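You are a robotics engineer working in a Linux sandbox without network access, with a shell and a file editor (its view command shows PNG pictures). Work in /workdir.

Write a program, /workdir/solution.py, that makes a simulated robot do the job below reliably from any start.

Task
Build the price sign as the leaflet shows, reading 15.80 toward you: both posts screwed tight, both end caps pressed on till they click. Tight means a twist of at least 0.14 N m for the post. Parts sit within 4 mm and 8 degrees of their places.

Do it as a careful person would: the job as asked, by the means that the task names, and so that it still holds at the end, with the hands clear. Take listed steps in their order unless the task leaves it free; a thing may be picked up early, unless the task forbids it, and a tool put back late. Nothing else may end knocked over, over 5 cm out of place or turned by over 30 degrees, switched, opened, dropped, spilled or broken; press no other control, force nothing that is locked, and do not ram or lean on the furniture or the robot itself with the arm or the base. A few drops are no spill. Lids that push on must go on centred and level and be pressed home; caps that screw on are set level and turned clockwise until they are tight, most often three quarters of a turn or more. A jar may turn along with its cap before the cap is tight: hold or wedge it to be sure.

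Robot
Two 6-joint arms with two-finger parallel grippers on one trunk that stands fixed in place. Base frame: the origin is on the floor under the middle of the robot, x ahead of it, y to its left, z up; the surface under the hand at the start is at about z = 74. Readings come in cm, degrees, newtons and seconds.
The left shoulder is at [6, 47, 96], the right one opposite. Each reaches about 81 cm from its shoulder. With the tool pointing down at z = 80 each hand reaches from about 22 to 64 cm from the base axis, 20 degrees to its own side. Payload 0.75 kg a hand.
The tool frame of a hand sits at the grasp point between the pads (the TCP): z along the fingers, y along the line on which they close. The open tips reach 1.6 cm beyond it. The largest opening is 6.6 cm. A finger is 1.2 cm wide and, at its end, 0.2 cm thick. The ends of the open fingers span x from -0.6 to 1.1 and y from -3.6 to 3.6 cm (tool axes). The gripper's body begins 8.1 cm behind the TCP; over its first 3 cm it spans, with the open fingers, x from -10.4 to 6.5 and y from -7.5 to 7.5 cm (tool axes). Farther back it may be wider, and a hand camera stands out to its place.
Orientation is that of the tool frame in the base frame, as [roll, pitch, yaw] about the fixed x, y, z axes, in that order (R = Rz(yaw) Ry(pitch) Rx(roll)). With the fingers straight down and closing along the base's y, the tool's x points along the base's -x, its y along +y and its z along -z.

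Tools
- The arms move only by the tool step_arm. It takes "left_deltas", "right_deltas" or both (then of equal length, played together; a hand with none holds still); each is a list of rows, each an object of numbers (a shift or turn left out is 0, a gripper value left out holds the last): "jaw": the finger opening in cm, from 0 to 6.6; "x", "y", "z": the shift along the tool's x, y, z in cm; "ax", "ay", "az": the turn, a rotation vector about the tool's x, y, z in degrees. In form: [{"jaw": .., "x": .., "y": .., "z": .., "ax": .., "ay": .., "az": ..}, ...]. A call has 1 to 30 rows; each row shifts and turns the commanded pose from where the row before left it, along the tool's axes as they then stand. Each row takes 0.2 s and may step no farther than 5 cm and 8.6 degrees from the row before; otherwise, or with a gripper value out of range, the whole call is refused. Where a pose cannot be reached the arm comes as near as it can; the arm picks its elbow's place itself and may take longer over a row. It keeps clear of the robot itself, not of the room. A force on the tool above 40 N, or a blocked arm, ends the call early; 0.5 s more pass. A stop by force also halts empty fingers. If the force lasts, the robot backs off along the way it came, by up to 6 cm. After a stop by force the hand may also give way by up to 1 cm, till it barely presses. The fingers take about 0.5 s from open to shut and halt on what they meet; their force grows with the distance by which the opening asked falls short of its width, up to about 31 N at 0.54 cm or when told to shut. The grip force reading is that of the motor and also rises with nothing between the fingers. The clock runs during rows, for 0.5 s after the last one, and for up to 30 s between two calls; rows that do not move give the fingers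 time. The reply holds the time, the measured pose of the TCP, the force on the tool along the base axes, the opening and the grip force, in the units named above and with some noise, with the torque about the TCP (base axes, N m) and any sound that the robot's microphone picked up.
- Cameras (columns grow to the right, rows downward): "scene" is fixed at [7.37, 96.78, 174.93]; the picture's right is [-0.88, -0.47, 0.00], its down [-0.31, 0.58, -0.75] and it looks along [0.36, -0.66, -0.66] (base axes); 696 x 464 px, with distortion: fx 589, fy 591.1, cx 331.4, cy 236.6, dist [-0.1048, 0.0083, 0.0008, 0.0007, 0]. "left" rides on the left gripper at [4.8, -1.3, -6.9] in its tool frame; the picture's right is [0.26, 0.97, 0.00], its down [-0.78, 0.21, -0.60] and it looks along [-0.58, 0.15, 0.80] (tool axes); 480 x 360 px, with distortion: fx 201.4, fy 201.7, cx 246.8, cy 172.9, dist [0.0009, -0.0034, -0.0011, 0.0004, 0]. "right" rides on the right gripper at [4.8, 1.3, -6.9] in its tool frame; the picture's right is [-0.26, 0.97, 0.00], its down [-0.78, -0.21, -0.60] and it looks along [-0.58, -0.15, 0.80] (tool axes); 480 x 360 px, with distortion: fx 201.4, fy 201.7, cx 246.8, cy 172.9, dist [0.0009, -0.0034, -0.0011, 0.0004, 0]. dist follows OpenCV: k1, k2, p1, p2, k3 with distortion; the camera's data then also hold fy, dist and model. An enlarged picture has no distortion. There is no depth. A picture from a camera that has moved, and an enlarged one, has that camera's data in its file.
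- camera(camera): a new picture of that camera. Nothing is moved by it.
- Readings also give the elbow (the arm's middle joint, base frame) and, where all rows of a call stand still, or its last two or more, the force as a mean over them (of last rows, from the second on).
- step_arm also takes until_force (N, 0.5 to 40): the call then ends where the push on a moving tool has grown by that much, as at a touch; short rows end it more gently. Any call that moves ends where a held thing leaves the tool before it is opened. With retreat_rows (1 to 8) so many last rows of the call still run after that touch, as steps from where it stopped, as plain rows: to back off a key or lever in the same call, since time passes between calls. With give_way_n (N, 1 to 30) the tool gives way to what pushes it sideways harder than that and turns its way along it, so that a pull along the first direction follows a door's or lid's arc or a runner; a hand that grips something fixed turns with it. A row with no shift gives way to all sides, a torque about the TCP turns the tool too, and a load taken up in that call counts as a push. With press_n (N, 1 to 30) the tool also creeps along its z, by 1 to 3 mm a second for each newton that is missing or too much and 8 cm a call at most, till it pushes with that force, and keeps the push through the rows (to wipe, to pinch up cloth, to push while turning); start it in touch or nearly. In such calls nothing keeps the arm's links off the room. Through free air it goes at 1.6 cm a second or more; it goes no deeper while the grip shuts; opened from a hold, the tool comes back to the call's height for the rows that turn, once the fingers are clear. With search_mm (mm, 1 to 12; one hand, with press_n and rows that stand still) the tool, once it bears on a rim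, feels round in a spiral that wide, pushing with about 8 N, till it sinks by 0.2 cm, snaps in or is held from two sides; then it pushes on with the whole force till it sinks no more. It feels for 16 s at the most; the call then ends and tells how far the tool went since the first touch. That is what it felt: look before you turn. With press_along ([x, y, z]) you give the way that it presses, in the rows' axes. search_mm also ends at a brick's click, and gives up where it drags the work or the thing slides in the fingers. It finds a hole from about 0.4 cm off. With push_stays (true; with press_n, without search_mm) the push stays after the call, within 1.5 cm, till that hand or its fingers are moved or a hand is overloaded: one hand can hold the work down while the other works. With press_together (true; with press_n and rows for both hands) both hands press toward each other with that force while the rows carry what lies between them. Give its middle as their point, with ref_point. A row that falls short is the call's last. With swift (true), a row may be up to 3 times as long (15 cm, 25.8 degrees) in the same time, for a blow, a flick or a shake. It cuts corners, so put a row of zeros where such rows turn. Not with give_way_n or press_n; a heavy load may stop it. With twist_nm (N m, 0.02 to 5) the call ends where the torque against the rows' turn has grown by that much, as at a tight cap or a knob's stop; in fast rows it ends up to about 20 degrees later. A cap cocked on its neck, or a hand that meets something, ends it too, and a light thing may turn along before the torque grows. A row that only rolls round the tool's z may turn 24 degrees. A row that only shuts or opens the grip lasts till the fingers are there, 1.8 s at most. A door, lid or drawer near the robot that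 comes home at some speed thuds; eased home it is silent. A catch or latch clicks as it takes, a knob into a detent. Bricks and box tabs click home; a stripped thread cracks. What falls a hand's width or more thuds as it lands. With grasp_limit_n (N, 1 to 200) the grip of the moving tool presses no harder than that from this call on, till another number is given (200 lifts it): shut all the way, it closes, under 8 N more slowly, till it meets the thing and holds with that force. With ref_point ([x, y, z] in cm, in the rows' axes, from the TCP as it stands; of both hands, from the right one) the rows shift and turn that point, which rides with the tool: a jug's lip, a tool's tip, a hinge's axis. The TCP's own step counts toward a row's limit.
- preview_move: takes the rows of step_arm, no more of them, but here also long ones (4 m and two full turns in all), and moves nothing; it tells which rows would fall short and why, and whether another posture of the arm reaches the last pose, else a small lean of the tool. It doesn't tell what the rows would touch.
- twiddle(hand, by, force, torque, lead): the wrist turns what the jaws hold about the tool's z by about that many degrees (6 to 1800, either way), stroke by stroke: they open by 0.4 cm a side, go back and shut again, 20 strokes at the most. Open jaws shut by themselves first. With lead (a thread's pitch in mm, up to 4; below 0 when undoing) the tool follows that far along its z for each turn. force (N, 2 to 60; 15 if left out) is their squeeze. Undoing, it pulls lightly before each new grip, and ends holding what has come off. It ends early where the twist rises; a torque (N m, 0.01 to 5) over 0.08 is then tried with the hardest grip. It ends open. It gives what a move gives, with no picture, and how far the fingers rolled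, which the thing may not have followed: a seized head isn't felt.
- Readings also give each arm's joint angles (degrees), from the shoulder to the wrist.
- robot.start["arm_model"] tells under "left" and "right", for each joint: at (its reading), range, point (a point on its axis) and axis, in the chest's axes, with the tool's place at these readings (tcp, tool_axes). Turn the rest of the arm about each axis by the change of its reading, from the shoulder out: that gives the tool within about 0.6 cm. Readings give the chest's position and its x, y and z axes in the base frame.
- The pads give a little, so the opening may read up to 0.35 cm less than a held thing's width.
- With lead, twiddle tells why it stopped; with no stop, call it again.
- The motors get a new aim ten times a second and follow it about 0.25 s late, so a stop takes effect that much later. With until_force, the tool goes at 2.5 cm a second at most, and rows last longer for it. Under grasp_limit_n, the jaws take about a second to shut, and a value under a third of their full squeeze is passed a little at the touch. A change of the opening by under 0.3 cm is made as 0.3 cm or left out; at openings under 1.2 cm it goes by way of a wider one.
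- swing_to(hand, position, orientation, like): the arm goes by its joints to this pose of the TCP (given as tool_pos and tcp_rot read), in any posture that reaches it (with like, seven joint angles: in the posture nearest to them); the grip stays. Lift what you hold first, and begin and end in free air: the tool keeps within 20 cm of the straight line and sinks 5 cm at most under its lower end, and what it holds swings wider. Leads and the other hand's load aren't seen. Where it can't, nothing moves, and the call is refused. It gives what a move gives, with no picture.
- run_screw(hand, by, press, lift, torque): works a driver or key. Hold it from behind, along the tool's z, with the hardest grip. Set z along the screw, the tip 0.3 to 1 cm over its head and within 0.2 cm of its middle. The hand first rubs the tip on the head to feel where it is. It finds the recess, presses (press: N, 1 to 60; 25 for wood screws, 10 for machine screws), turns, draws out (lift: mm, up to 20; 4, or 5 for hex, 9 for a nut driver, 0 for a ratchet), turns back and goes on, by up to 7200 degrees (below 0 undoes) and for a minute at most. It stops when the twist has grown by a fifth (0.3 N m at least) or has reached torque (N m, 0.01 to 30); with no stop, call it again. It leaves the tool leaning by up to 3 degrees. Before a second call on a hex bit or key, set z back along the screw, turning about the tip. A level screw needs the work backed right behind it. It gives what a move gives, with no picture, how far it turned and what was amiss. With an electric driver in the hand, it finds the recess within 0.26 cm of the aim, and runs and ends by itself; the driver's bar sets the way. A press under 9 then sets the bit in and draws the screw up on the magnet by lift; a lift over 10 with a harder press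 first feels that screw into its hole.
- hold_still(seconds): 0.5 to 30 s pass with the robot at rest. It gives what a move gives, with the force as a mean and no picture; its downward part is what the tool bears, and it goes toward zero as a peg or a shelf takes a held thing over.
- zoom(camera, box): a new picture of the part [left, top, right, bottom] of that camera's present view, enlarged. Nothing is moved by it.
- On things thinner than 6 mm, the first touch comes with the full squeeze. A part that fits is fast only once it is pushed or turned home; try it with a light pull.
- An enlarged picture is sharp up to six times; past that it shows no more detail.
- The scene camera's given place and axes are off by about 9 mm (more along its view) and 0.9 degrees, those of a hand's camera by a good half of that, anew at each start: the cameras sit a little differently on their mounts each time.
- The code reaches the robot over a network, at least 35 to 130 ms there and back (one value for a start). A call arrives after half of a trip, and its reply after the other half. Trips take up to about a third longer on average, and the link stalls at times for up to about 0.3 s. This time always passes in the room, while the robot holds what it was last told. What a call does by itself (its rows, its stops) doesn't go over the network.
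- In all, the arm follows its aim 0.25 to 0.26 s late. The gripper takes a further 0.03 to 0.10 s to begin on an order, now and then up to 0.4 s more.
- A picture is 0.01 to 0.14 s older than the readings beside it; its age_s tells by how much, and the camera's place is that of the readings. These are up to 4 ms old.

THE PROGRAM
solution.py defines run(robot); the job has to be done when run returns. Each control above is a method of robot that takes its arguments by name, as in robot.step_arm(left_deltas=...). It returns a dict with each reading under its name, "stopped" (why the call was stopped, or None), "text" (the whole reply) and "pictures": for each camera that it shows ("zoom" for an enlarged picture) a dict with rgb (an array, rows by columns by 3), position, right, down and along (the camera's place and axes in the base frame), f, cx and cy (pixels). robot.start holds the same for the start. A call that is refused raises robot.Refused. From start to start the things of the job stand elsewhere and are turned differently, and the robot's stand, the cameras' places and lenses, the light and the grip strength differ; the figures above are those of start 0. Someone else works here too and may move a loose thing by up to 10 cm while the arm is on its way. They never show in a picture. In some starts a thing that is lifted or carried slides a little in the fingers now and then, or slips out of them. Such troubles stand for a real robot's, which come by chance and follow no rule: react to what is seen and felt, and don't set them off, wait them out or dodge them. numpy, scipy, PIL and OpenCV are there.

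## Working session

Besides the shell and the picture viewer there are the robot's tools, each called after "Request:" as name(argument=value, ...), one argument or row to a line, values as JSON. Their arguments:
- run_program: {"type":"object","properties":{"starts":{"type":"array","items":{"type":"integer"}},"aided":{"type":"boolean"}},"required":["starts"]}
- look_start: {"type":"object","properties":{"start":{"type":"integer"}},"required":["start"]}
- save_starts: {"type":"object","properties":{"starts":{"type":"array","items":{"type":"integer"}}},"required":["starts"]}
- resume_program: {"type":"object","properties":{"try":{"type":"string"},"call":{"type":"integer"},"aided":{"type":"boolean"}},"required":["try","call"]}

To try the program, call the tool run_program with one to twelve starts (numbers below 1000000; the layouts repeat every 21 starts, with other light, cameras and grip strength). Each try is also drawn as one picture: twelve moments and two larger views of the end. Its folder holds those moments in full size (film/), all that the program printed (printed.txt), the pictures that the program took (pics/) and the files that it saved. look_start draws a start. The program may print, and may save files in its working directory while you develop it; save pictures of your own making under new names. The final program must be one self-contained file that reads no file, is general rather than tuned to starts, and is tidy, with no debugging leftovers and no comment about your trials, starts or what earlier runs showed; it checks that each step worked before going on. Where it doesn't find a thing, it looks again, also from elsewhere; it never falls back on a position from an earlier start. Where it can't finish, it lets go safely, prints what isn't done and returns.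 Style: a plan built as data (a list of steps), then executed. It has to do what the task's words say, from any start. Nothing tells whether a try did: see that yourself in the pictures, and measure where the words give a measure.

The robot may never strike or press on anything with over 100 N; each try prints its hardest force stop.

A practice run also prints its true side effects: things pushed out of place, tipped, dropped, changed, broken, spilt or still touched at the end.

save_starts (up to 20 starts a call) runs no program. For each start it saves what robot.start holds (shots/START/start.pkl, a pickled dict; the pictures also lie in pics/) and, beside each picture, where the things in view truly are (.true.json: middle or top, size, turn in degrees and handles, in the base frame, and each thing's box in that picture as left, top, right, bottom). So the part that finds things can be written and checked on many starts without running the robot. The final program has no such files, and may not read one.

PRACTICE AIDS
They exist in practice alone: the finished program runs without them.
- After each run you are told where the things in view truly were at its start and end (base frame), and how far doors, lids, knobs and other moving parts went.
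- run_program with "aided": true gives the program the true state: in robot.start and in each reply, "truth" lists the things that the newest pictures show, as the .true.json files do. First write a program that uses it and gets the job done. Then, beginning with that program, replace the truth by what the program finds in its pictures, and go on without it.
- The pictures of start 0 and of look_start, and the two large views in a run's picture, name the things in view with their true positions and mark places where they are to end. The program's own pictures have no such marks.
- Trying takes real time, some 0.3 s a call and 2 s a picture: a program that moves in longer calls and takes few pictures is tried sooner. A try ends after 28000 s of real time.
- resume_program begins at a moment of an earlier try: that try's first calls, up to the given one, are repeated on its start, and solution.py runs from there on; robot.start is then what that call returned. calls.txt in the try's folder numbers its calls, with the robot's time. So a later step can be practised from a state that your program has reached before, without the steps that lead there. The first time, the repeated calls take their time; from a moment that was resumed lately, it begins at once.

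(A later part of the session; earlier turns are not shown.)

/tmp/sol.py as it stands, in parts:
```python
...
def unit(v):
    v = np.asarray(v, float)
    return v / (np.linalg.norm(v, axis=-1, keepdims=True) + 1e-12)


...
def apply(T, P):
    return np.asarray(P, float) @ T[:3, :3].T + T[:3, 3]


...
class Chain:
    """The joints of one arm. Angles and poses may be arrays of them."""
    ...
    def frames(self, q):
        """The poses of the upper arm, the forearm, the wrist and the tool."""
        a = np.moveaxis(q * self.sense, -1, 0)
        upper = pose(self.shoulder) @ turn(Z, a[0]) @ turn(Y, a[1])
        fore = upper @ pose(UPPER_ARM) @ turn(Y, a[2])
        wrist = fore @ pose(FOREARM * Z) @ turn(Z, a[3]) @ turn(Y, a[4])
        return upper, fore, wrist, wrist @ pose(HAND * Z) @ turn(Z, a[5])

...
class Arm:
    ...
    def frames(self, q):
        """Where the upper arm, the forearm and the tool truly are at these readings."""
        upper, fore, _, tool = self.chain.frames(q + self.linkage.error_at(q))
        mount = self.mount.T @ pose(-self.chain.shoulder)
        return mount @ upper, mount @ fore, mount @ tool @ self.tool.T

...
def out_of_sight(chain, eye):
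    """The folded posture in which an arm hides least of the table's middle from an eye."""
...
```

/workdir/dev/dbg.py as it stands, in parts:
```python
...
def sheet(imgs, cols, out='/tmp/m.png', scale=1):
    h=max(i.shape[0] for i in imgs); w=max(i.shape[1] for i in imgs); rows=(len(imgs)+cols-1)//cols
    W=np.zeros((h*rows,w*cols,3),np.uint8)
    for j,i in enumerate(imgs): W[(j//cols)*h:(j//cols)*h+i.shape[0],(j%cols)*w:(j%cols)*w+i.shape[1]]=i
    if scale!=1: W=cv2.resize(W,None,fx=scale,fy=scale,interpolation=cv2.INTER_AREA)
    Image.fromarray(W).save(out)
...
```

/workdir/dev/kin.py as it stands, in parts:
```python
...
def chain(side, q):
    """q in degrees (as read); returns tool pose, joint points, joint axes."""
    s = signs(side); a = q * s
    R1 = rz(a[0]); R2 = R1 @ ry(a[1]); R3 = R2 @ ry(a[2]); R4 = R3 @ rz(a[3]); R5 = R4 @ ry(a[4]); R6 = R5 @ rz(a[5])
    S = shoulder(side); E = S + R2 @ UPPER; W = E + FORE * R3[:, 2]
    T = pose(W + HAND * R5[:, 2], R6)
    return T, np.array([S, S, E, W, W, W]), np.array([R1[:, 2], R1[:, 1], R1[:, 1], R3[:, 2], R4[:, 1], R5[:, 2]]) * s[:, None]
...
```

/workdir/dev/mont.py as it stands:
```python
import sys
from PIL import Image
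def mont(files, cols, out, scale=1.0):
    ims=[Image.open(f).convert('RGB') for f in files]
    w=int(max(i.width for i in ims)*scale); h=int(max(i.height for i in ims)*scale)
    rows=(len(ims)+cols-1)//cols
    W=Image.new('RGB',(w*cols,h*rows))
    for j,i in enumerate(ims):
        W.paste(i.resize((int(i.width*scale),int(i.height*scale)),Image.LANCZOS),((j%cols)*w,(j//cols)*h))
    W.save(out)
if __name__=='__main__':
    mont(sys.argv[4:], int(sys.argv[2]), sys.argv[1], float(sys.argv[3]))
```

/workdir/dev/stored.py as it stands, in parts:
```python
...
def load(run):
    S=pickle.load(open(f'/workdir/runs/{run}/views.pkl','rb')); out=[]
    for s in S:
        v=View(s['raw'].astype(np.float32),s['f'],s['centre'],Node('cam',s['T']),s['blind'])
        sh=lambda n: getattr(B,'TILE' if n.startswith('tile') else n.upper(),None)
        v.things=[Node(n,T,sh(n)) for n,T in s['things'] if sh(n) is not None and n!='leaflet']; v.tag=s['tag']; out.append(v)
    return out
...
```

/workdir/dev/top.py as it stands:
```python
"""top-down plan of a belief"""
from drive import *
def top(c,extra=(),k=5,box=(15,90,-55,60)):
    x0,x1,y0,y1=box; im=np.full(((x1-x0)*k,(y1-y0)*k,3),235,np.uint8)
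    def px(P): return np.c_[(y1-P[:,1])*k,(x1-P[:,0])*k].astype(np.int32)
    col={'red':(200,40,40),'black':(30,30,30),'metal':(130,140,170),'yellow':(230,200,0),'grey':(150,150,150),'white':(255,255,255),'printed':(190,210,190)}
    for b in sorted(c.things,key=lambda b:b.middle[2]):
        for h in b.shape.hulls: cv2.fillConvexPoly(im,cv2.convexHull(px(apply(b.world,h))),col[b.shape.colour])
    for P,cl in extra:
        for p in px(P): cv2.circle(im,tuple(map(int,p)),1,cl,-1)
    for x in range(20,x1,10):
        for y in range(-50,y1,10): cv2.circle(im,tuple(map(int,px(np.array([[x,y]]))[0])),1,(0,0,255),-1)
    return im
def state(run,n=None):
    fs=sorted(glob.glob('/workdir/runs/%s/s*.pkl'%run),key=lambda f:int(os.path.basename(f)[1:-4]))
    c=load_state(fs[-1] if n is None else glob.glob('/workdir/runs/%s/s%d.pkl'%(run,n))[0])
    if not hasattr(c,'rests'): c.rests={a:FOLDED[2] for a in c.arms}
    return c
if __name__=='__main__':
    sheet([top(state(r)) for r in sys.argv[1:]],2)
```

```bash
cd /workdir; cat src/j_skills.py
```

```text
from i_find import *
import contextlib
# ---------------------------------------------------------------- handling the parts

Place = namedtuple('Place', 'parent T depth rest', defaults=[0.0])
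PECKS = 0.17 * np.array([(0, 0), (0, 0), (-1, 0), (1, 0), (0, 0), (0, -1), (0, 1), (-1.7, 0), (1.7, 0)])
IN_HAND = slack((0.1, 0.01, 0.1), (0.2, 1.5, 0.2))


class Lost(Trouble):
    """A part is not where it was believed to be."""

    def __init__(self, part):
        super().__init__(f'the {part.name} is not where it was')
        self.part = part


class Handler(Surveyor):
    """Picks parts up, puts them down and seats them."""

    def calibrate(self, arm):
        """Shows an arm's camera its own fingers, and known things from several sides."""
        self.park(self.other(arm))
        landmarks = sorted((body for body in (self.base, self.rack, self.frame, self.rail, self.stand) if body in self.things),
                           key=lambda body: np.linalg.norm(body.middle - arm.chain.shoulder))[:3]
        taken = []
        for body, distance in zip(itertools.cycle(landmarks), (34, 28, 24, 22, 22, 22)):
            q, lean, _ = self.vantages(arm, body.middle, distance)
            if not len(q):
                continue
            novelty = np.linalg.norm((q[:, None] - taken) * (1, 1, 1, 0.7, 0.7, 0.5), axis=2).min(1) if taken else -np.abs(q[:, 5])
            taken.append(q[np.argmax(novelty - lean)])
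            self.go(arm, taken[-1], OPEN)
            if len(taken) == 1:
                for jaw in (4.0, OPEN):
                    arm.grip(jaw)
                    fit(self.belief, self.picture(arm.camera, apply(arm.tool.world, TIP), 2 + jaw / 4, False), arm.tips, [])
            self.look(arm.camera)
            arm.margin = max(arm.margin - 1, 2)
        arm.margin = 0.0

    def confirm(self, view, part, spread, axes=None):
        """Finds a part in a view, allowing for ever larger shifts; returns how well it then agrees.

        A part that the view would hardly show is taken to agree.
        """
        before, best, kept = self.belief.save(), -1.0, None
        for k, needed in ((1, 0.0), (4, 0.55), (12, 0.68)):
            self.belief.restore(before)
            self.belief.loosen(part, k * spread, axes)
            marks = [mark for body, mark in self.take_in(view).items() if body is part or body.parent is part and body.shape is STUD]
            mark = np.mean(marks) if marks else float(kept is None)
            if kept is None or mark > max(best + 0.1, needed):
                best, kept = mark, self.belief.save()
            if best > 0.7:
                break
        self.belief.restore(kept)
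        return best

    def check_lying(self, arm, part, point=None, radius=0.0):
        view = self.picture(arm.camera, point, radius)
        spread = slack(0.1, 1.0) * ON_TABLE if part.parent is None else slack(0.02, 0.4)
        if self.confirm(view, part, spread, pose(part.middle)) < 0.45:
            raise Lost(part)

    def check_held(self, arm, point=None, radius=0.0, least=0.35):
        part = arm.held
        if arm.jaw < arm.grip_width - 0.3:
            raise Lost(part)
        if self.confirm(self.picture(arm.camera, point, radius), part, IN_HAND, arm.tool.world) < least:
            raise Trouble(f'the {part.name} has shifted in the fingers')

    def reach(self, part, move):
        """Brings the open fingers round a part."""
        arm = move.arm

        def tool(back):
            return part.world @ move.tool @ pose(back * move.away)

        self.park(self.other(arm))
        self.go(arm, arm.solve(tool(BACK_OFF)), move.opening)
        self.check_lying(arm, part)
        arm.glide(tool(1.8))
        self.check_lying(arm, part, tool(0)[:3, 3], 5)
        arm.glide(tool(0))
        arm.settle(tool(0), 0.12, 0.12)

    def pick(self, part, move):
        """Takes a part and lifts it."""
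        arm = move.arm
        if arm.held is part:
            return
        self.reach(part, move)
        skew = apart(move.tool, move.square)[1]
        wedged = skew > 1 and part.parent is not None
        arm.grip(0, grasp_limit_n=8 if wedged else 200)
        log('   jaw', arm.jaw, move.width, 'lean', angle(arm.tool.world[:3, 2], -Z), 'skew', skew, 'q', arm.q.round(), 'at', move.tool[:3, 3])
        if not -0.45 < arm.jaw - move.width < 0.25 + skew / 20:
            self.withdraw(arm, move.opening)
            raise Lost(part)
        arm.held, arm.grip_width, arm.troubles = part, min(arm.jaw, move.width), 0
        self.belief.attach(part, arm.tool)
        part.T = part.T @ move.tool @ inv(move.square)
        self.belief.loosen(part, slack((0.03 + skew / 100, 0.3, 0.03 + skew / 100), (4, 0.5 + skew / 10, 4)), arm.tool.world)
        self.belief.constrain(part, arm.tool, arm.tool.world @ inv(move.square), arm.tool.world,
                              slack((np.inf, 0.03, np.inf), (0.5, np.inf, 0.5)))
        if wedged:
            self.ease_out(arm)
        else:
            arm.glide(pose(RISE * Z) @ arm.tool.world)
        self.check_held(arm)

    @staticmethod
    def ease_out(arm):
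        """Draws a part that is pinched askew out of its slot.

        A firm grip would jam it in the slot, and a light one would lose it as it swings free. So the grip
        is light until the part is nearly out, while the hand follows the lean that the slot allows it.
        """
        start, lean = arm.tool.world, arm.held.world[:3, 2] * (1, 1, 0)
        for goal, step in ((1.15, 0.25), (RISE, 0.8)):
            for _ in range(25):
                rise = arm.tool.at[2] - start[2, 3]
                if rise > goal:
                    break
                with contextlib.suppress(Trouble):
                    arm.nudge(pose((rise + step) * Z + 2 * np.clip(rise + step - 0.7, 0, 1.5) * lean) @ start)
                log('      ease', arm.tool.at - start[:3, 3], arm.jaw, arm.force)
            arm.grip(0, grasp_limit_n=200)
        if arm.tool.at[2] - start[2, 3] < 2.5:
            raise Trouble(f'the {arm.held.name} sticks in its slot')

    def withdraw(self, arm, opening):
        """Opens the fingers and draws them back, or straight up where that leaves more room."""
        arm.grip(min(opening, OPEN))
        ways = [way for way in (arm.tool.world @ pose(-BACK_OFF * Z), pose(BACK_OFF * Z) @ arm.tool.world)
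                if joint_room(arm.line(way)).min() > -4]
        if ways:
            arm.glide(max(ways, key=lambda way: min(self.clearance(arm, arm.line(way), arm.jaw, hand=arm.outline).min(), 0)))

    def let_go(self, arm, T, parent, spread):
        """Leaves the held part, which is to come to rest at T, and looks at it."""
        part, arm.held = arm.held, None
        self.belief.attach(part, parent)
        self.belief.loosen(part, slack(0.3, 3))
        self.belief.constrain(part, parent, T, pose(part.middle), spread)
        self.withdraw(arm, arm.grip_width + GAP + 0.2)
        self.check_lying(arm, part)

    def bring_over(self, arm, goal, height):
        """Takes the held part to so high over its goal, which is a function; returns the tool's pose by height."""
        def above(h):
            return pose(h * Z) @ goal() @ inv(arm.held.T)

        if joint_room(arm.solve(np.array([above(RISE), above(0)]))).min() < -3:
            raise Trouble(f'the {arm.held.name} cannot be brought there as it is held')
        self.go(arm, arm.solve(above(RISE + 0.5)))
        self.check_held(arm)
        arm.glide(above(height))
        return above

    def recover(self, trouble):
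        """After trouble: sees what the hands still hold, and gets them clear of what they may touch.

        A part that keeps giving trouble is set down to be taken anew, but not the card, which would fall flat.
        """
        if isinstance(trouble, Lost):
            self.lose(trouble.part)
        for arm in self.arms:
            arm.anchor()
            if arm.held is not None:
                arm.grip(0, grasp_limit_n=200)
                if arm.jaw < arm.grip_width - 0.3:
                    self.lose(arm.held)
            if self.clearance(arm, arm.q, arm.jaw, self.load_of(arm))[0] < 1:
                if arm.held is None:
                    self.withdraw(arm, arm.jaw + 1)
                elif joint_room(arm.line(pose(RISE * Z) @ arm.tool.world)).min() > -4:
                    arm.glide(pose(RISE * Z) @ arm.tool.world)
            arm.troubles += 1
            if arm.held not in (None, self.card) and arm.troubles > 2:
                self.set_down(arm)

    def put(self, arm, spot):
        """Sets the held part down on the table."""
        above = self.bring_over(arm, lambda: spot, 1.0)
        self.check_held(arm)
        arm.glide(above(0.3))
        arm.settle(above(0.3), 0.2, 0.3)
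        arm.glide(above(-0.3))
        spot = pose((arm.held.middle - apply(spot, arm.held.shape.middle)) * (1, 1, 0)) @ spot
        self.let_go(arm, spot, None, slack((0.3, 0.3, 0.005), (0.05, 0.05, 5)))

    def set_down(self, arm):
        """Lowers what a hand holds onto a free spot until it touches, and leaves it there to be found anew."""
        part, start = arm.held, grasps_now(self, arm.held)
        spots, passing, _ = free_spots(self, part, [], 300)
        for spot in spots[np.argsort(passing + np.linalg.norm(spots[:, :3, 3] - part.at, axis=1) / 20)]:
            move = best_move(self, part.kind, start, grasps_at(self, part, spot))
            T = spot @ move.spin @ inv(part.T)
            if move.cost < 8 and joint_room(arm.solve(np.array([T, pose(7 * Z) @ T]))).min() > 0:
                self.go(arm, arm.solve(pose(7 * Z) @ T))
                arm.sink(T, 6)
                self.lose(part)
                return self.withdraw(arm, OPEN)
        raise Trouble(f'there is no room to set the {part.name} down')

    def stand_clear(self):
        """Empties the hands and takes them away from the table."""
        for arm in self.arms:
            if arm.held is not None:
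                self.set_down(arm)
        for arm in self.arms:
            self.park(arm)

    def watch(self, arm, place):
        """Has the other hand's camera look from the side at where the held part meets its place."""
        helper, part, goal = self.other(arm), arm.held, place.parent.world @ place.T
        along = goal[:3, 0] * np.sign(goal[:3, 0] @ (helper.chain.shoulder - goal[:3, 3]))
        point = goal[:3, 3] + place.depth * Z + max(part.shape.high[0] - 2.5, 0) * along
        q, _, sights = self.vantages(helper, point, 19)
        if not len(q):
            return
        costs = 50 * np.abs(sights @ along) - angle(sights, -Z).clip(0, 70) + self.random.uniform(0, 15, len(q))
        costs[self.clearance(helper, q, OPEN) < 2.5] = np.inf
        if np.isfinite(costs.min()):
            self.go(helper, q[costs.argmin()], OPEN)
            self.belief.loosen(arm.tool, slack(0.12, 0.3))
            self.belief.loosen(place.parent, slack(0.04, 0.1) * ON_TABLE)
            self.look(helper.camera)
            self.confirm(self.picture(helper.camera, point, 6), part, IN_HAND, arm.tool.world)
            log('   watched from', sights[costs.argmin()], 'tool play', twist(arm.tool.T) * [1, 1, 1, 57, 57, 57])
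            self.park(helper)

    def lower(self, arm, place, spin):
        """Guides the held part into its place; where it catches, it is lifted, looked at anew and tried a little aside."""
        part = arm.held

        def goal():
            return place.parent.world @ place.T @ spin

        above = self.bring_over(arm, goal, place.depth + 1.0)
        mouth, span = goal()[:3, 3] + place.depth * Z, part.shape.span
        for k, peck in enumerate(PECKS):
            aside = pose(place.parent.world[:3, :2] @ peck)
            if not peck.any():
                if k:
                    self.watch(arm, place)
                self.look(self.scene, mouth, 5 + span / 2)
                self.check_held(arm, mouth, 4 + span / 4)
                arm.settle(above(place.depth + 0.7), 0.1, 0.25, 2)
            self.check_held(arm, mouth, 4 + span / 4)
            arm.settle(aside @ above(place.depth + 0.3), 0.06, 0.2, 4)
            arm.sink(aside @ above(place.rest - 0.1), 6)
            self.check_held(arm, least=0)
            height = part.at[2] - goal()[2, 3]
            log('   at', twist(inv(place.parent.world @ place.T) @ part.world @ inv(spin)) * [1, 1, 1, 57, 57, 57], arm.force)
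            if height < max(0.7 * place.rest + 0.3 * place.depth, place.depth - 0.9):
                return
            arm.glide(pose((place.depth + 0.9 - height) * Z) @ arm.tool.world)
        raise Trouble(f'the {part.name} does not go into its place')


# ---------------------------------------------------------------- drawing the base within reach

WORK = pose((36, 3.5, TABLE)) @ turn(Z, -90)
FRICTION_RADIUS, STUD_OPENING = 10.0, 1.9


def towed(T, stud, shift):
    """The poses through which the base slides when one of its studs is drawn along a straight line."""
    poses, count = [T], int(np.linalg.norm(shift) / 0.7) + 1
    for _ in range(count):
        along, across = (shift @ poses[-1][:3, :2]) / count
        across /= 1 + (STUD_X / FRICTION_RADIUS) ** 2
        half = turn(Z, np.degrees(stud[0] * across / FRICTION_RADIUS ** 2) / 2)
        poses.append(poses[-1] @ half @ pose((along, across, 0)) @ half)
    return poses


def stud_grips(point, way):
    """Tool poses that pinch a stud at a point so that a pad, and not friction, draws it that way; and their costs."""
    off, flip, slope, tilt = np.array(list(itertools.product((0, -12, 12, -24, 24), (0, 180), (0, -12, 12, -24, 24),
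                                                             range(-50, 60, 10))), float).T
    R = turn(Z, np.degrees(np.arctan2(way[1], way[0])) + off + flip - 90) @ turn(X, slope) @ turn(Y, tilt) @ DOWN
    lift = 0.15 + 1.0 * np.abs(R[:, 2, 1]) + 0.55 * np.abs(R[:, 2, 0])
    tips = point + lift[:, None] * Z + 0.5 * R[:, :3, 2] * (1, 1, 0)
    return pose(tips) @ R @ pose(-TIP), (off / 16) ** 2 + (slope / 13) ** 2 + (tilt / 35) ** 2


def next_pull(cell, base, failed):
    """The pull on a stud that takes the base nearest to where the work is done: arm, stud, tool pose and shift."""
    table, goal = cell.table, apply(WORK, STUDS)
    room = np.minimum(table.from_outlines(cell.outlines(base)), table.from_edge)
    least = min(1.5, table.at(room, apply(base.world, BASE.skin)).min())

    def miss(T):
        return np.linalg.norm(apply(T, STUDS) - goal) + 0.25 * max(apart(T, WORK)[1] - 25, 0)

    options = []
    for (stud, target), swerve, share in itertools.product(zip(STUDS, goal), (0, -20, 20, -45, 45), (1, 0.75, 0.5, 0.3, 0.15)):
        shift = apply(turn(Z, swerve), target - apply(base.world, stud))
        shift *= share * min(1, 14 / np.linalg.norm(shift))
        poses = towed(base.world, stud, shift)
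        if miss(poses[-1]) < miss(base.world) - 0.3 and min(table.at(room, apply(T, BASE.skin)).min() for T in poses) >= least:
            options.append((miss(poses[-1]), stud, shift))
    best = (np.inf, None)
    for left, stud, shift in sorted(options, key=lambda option: option[0]):
        tools, costs = stud_grips(apply(base.world, stud), shift)
        path = np.array([pose(s * shift) @ tools for s in np.linspace(0, 1, 6)] + [tools @ pose(-BACK_OFF * Z)])
        for arm in cell.arms if left < best[0] else ():
            q = arm.solve(path)
            room_left = joint_room(q).min(0)
            outward = unit(shift) @ unit((tools[0, :3, 3] - arm.chain.shoulder) * (1, 1, 0))
            effort = 5 * max(outward + 0.3, 0) + 5 * failed.count((arm, stud[0]))
            total = np.where(room_left > 0, left + effort + 1.5 * costs + 6 / (room_left.clip(0) + 1.5) + 6 * (45 / q[0, :, 2]) ** 2, np.inf)
            for k in np.argsort(total)[:25]:
                if total[k] < best[0] and cell.clearance(arm, q[:, k], STUD_OPENING, skip=[base, *cell.other(arm).bodies]).min() > 0.6:
                    best = (total[k], (arm, stud, tools[k], shift))
    if best[1] is None:
        raise Trouble('no way is found to draw the base nearer')
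    return best[1]
```

```bash
cd /workdir/dev; cat > x_plat.py <<'E'
from top import *
c=state('047_start249',4)
print(c.scene.at, c.rests[c.left], c.rests[c.right])
f=551; 
import json
sh=c.lenses['scene']; print(sh['f'],sh['cx'],sh['cy'],sh['dist'])
for r in sorted(glob.glob('/workdir/runs/04[67]_*')):
    c=state(os.path.basename(r),1); print(os.path.basename(r),c.scene.at.round(),c.rests[c.left][0],c.rests[c.right][0],[m.name for m in c.missing])
E
python3 x_plat.py; ls ../shots | head -50; cd ..; rm -f /tmp/m.png;  python3 dev/mont.py /tmp/m.png 3 0.66 $(ls -d runs/047_*/v/001.jpg)
```

```text
[-51.81  90.78 173.45] [  0. -45. 140.   0.  70.   0.] [-30. -45. 140.   0.  70.   0.]
589.0 331.4 236.6 [-0.1   0.01  0.    0.    0.  ]
046_start231 [  9. -56. 159.] -30.0 -60.0 []
046_start234 [-13. -86. 187.] -30.0 -75.0 []
046_start238 [ 25.  93. 154.] -90.0 -30.0 []
046_start239 [ 44. 100. 154.] -75.0 -30.0 []
046_start242 [ 16. 114. 179.] -90.0 -30.0 []
046_start246 [  2.  79. 159.] -90.0 -30.0 []
046_start247 [ 16.  75. 161.] -90.0 -30.0 []
046_start248 [-19. 105. 231.] -90.0 -30.0 []
047_start235 [ 11.  92. 155.] -90.0 -30.0 ['right post']
047_start238 [ 25.  94. 155.] -90.0 -30.0 []
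047_start247 [ 16.  75. 161.] -90.0 -30.0 []
047_start249 [-52.  91. 174.] 0.0 -30.0 ['right post', 'right cap']
047_start250 [ -4.  87. 146.] -90.0 -30.0 ['right post']
047_start253 [ -2.  89. 196.] -90.0 -30.0 []
047_start254 [ 24.  72. 180.] -75.0 -30.0 []
047_start257 [ 32.  80. 156.] -75.0 -30.0 []
047_start261 [ 12. 101. 154.] -90.0 -30.0 []
047_start262 [ 33. -63. 162.] -30.0 -60.0 []
047_start265 [ 12.  90. 165.] -90.0 -30.0 []
047_start266 [  2.  87. 187.] -90.0 -30.0 []
0
1
10
100
101
102
103
105
106
107
108
109
11
110
111
112
113
114
115
116
117
118
119
12
120
13
14
15
16
17
18
19
2
3
4
5
6
7
8
9
```

View /tmp/m.png

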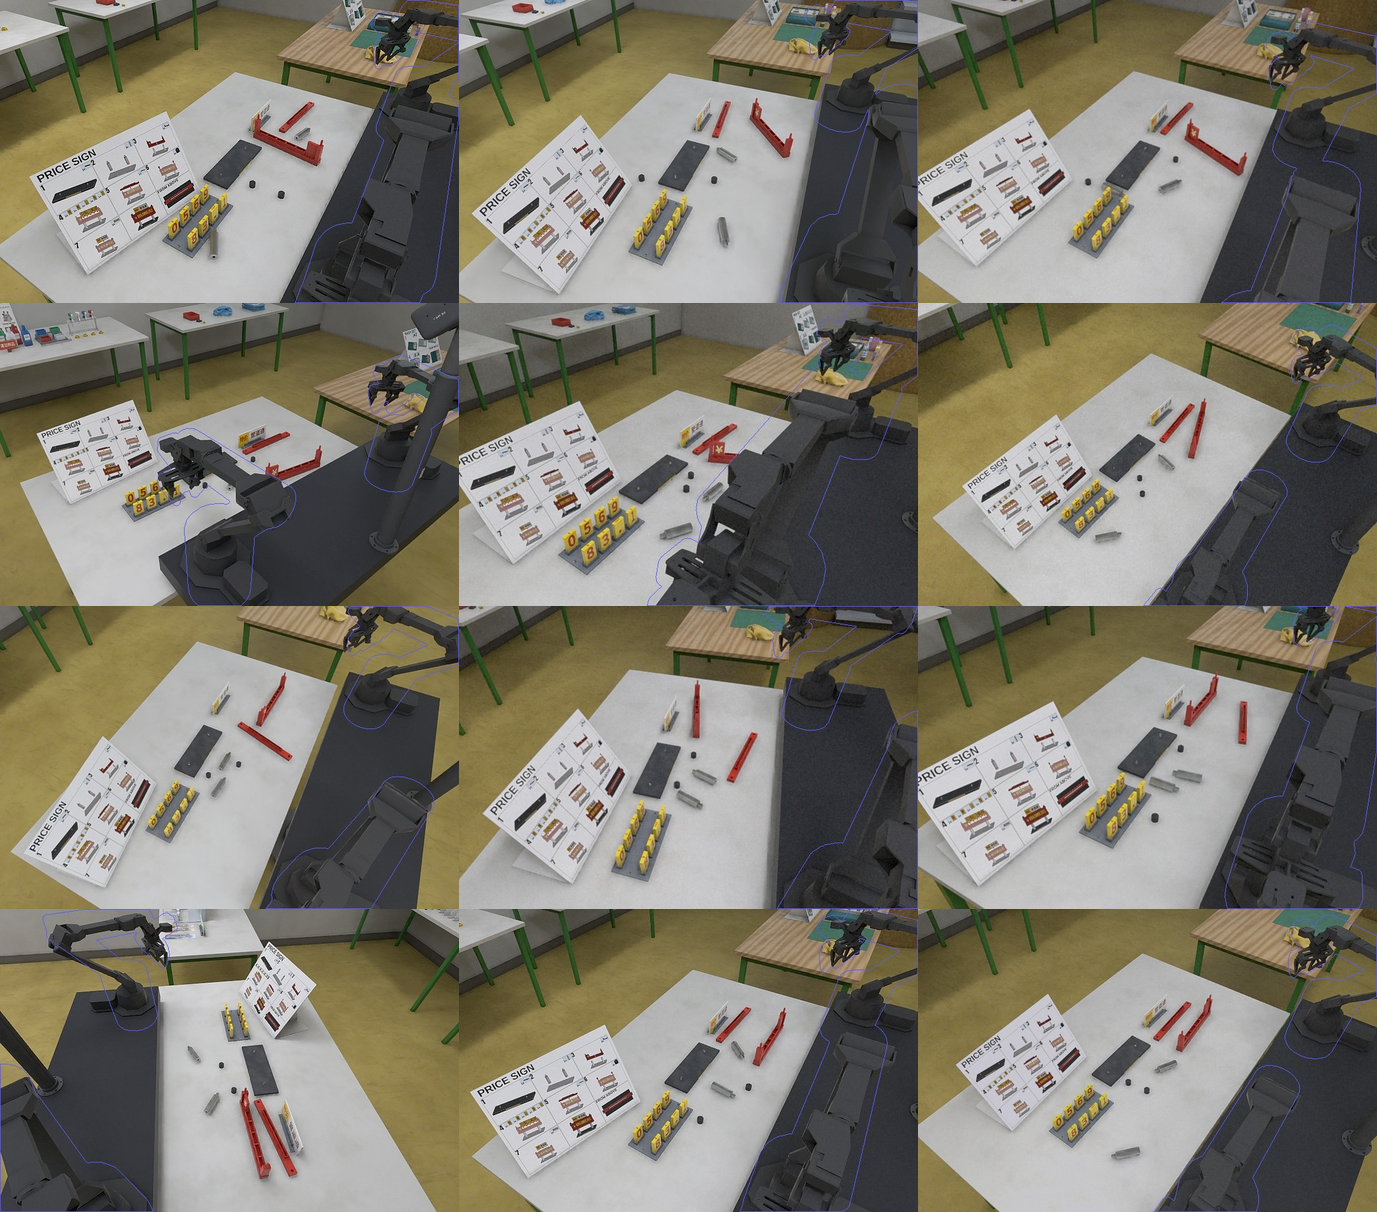

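```bash
cd /workdir/dev; cat > x_plat.py <<'E'
from top import *
ims=[]
X1,ZT,YH=float(sys.argv[1]),float(sys.argv[2]),float(sys.argv[3])
for r in ('047_start249','047_start262','047_start254','047_start257'):
    c=state(r,4); p=c.lenses['scene']; im=cv2.resize(p['rgb'].copy(),None,fx=1,fy=1)
    K=np.array([[p['f'],0,p['cx']],[0,p.get('fy',p['f']),p['cy']],[0,0,1]]); D=np.array(p['dist'])
    def draw(a,b,col):
        P=apply(inv(c.scene.world),np.linspace(a,b,60)); P=P[(P[:,2]>5)&(np.hypot(P[:,0],P[:,1])<0.9*P[:,2])]
        if len(P):
            for u in cv2.projectPoints(P,np.zeros(3),np.zeros(3),K,D)[0][:,0]: cv2.circle(im,(int(u[0]),int(u[1])),1,col,-1)
    for z,col in ((ZT,(0,255,0)),(74,(255,0,0))):
        draw((X1,-YH,z),(X1,YH,z),col)
        for s in (-1,1): draw((X1,s*YH,z),(-30,s*YH,z),col)
    ims.append(im)
sheet(ims,2)
E
rm -f /tmp/m.png; python3 x_plat.py 17 83.3 58
```

```text
(no output)
```

View /tmp/m.png

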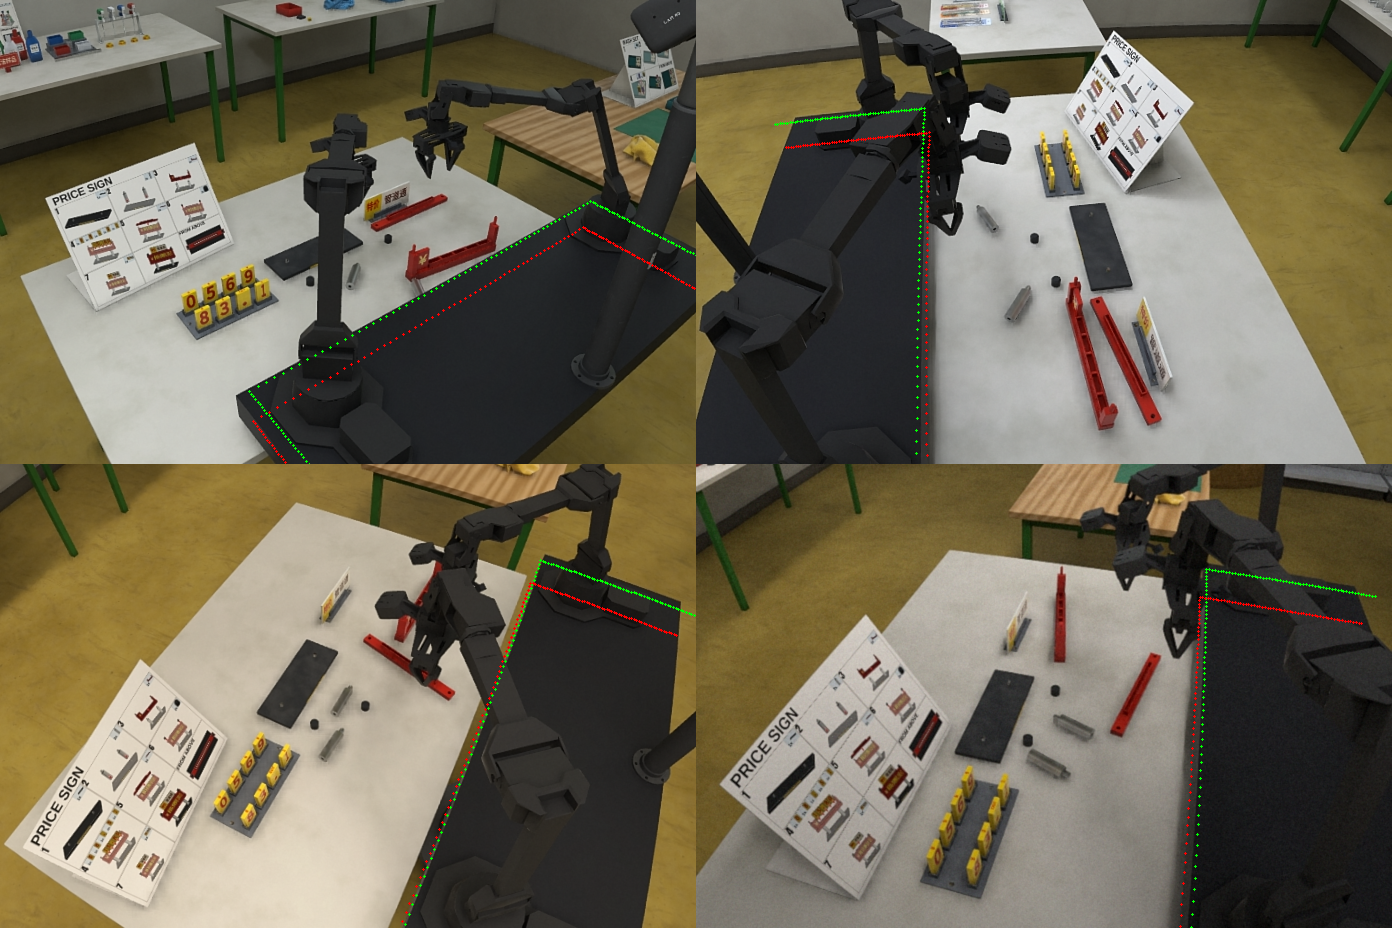

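```bash
cd /workdir/dev; cat > x_park.py <<'E'
from top import *
eyes=[np.array(pickle.load(open(f,'rb'))['pictures']['scene']['position']) for f in sorted(glob.glob('/workdir/shots/*/start.pkl'))]
eyes+=[np.array(e,float) for e in [(-52,91,174),(-4,87,146),(-13,-86,187),(9,-56,159),(33,-63,162),(-19,105,231)]]
G=np.stack(np.meshgrid(np.arange(27,72,2.),np.arange(-32,46,2.),[76.]),-1).reshape(-1,3)
def hid(chain,eye,Q):
    upper, fore, wrist, tool = (T[:, :3, 3] for T in chain.frames(Q))
    P = np.concatenate([np.linspace(a, b, 6) for a, b in ((upper, fore), (fore, wrist), (wrist, tool))])
    r=np.r_[[5.5]*12,7,9,10,9,7,5]
    d=np.linalg.norm(np.cross((P-eye)[:,:,None],unit(G-eye)),axis=3)
    return (d<r[:,None,None]).any(0).mean(1)
EXT=np.array([(w,a,b,0,c,0) for w in range(-90,31,15) for a,b,c in ((-45,140,70),)]+[(w,a,b,0,c,0) for w in (-90,-75,-60,-45) for a,b,c in ((-15,115,80),(10,105,45))],float)
print(Chain('left').frames(EXT[-8:])[3][:,:3,3].round())
for e in eyes:
    ch=Chain('left' if e[1]>0 else 'right'); now=out_of_sight(ch,e); h=hid(ch,e,EXT); h0=hid(ch,e,now[None])[0]
    if h0>0.0: print(e.round(),now[0],'%.2f'%h0,'| best folded',EXT[h[:9].argmin(),0],'%.2f'%h[:9].min(),'| best',EXT[h.argmin(),:3],'%.2f'%h.min())
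print(len(eyes))
E
python3 x_park.py
```

```text
[[  6.  75. 101.]
 [  6.  92.  93.]
 [ 13.  74. 101.]
 [ 18.  91.  93.]
 [ 20.  71. 101.]
 [ 29.  86.  93.]
 [ 25.  66. 101.]
 [ 38.  79.  93.]]
[ -0. 124. 157.] -90.0 0.05 | best folded -90.0 0.05 | best [-90.  10. 105.] 0.01
[ -4.  82. 205.] -75.0 0.00 | best folded -90.0 0.00 | best [-90. -45. 140.] 0.00
[  -8. -139.  192.] -90.0 0.00 | best folded -90.0 0.00 | best [-90.  10. 105.] 0.00
[ -2. 119. 170.] -90.0 0.01 | best folded -90.0 0.01 | best [-90.  10. 105.] 0.00
[-33. -48. 147.] 15.0 0.07 | best folded 0.0 0.04 | best [-90.  10. 105.] 0.00
[-52.  71. 172.] -75.0 0.64 | best folded 15.0 0.35 | best [-90.  10. 105.] 0.15
[-18.  97. 217.] -90.0 0.00 | best folded -90.0 0.00 | best [-90. -45. 140.] 0.00
[-14.  58. 168.] -60.0 0.07 | best folded -60.0 0.07 | best [-90.  10. 105.] 0.00
[-19. 110. 184.] -90.0 0.16 | best folded -90.0 0.16 | best [-90.  10. 105.] 0.10
[-52.  91. 174.] 0.0 0.51 | best folded 30.0 0.39 | best [-45.  10. 105.] 0.26
[ -4.  87. 146.] -90.0 0.32 | best folded -90.0 0.32 | best [-90. -45. 140.] 0.32
[-13. -86. 187.] -75.0 0.02 | best folded -75.0 0.02 | best [-90.  10. 105.] 0.01
46
```

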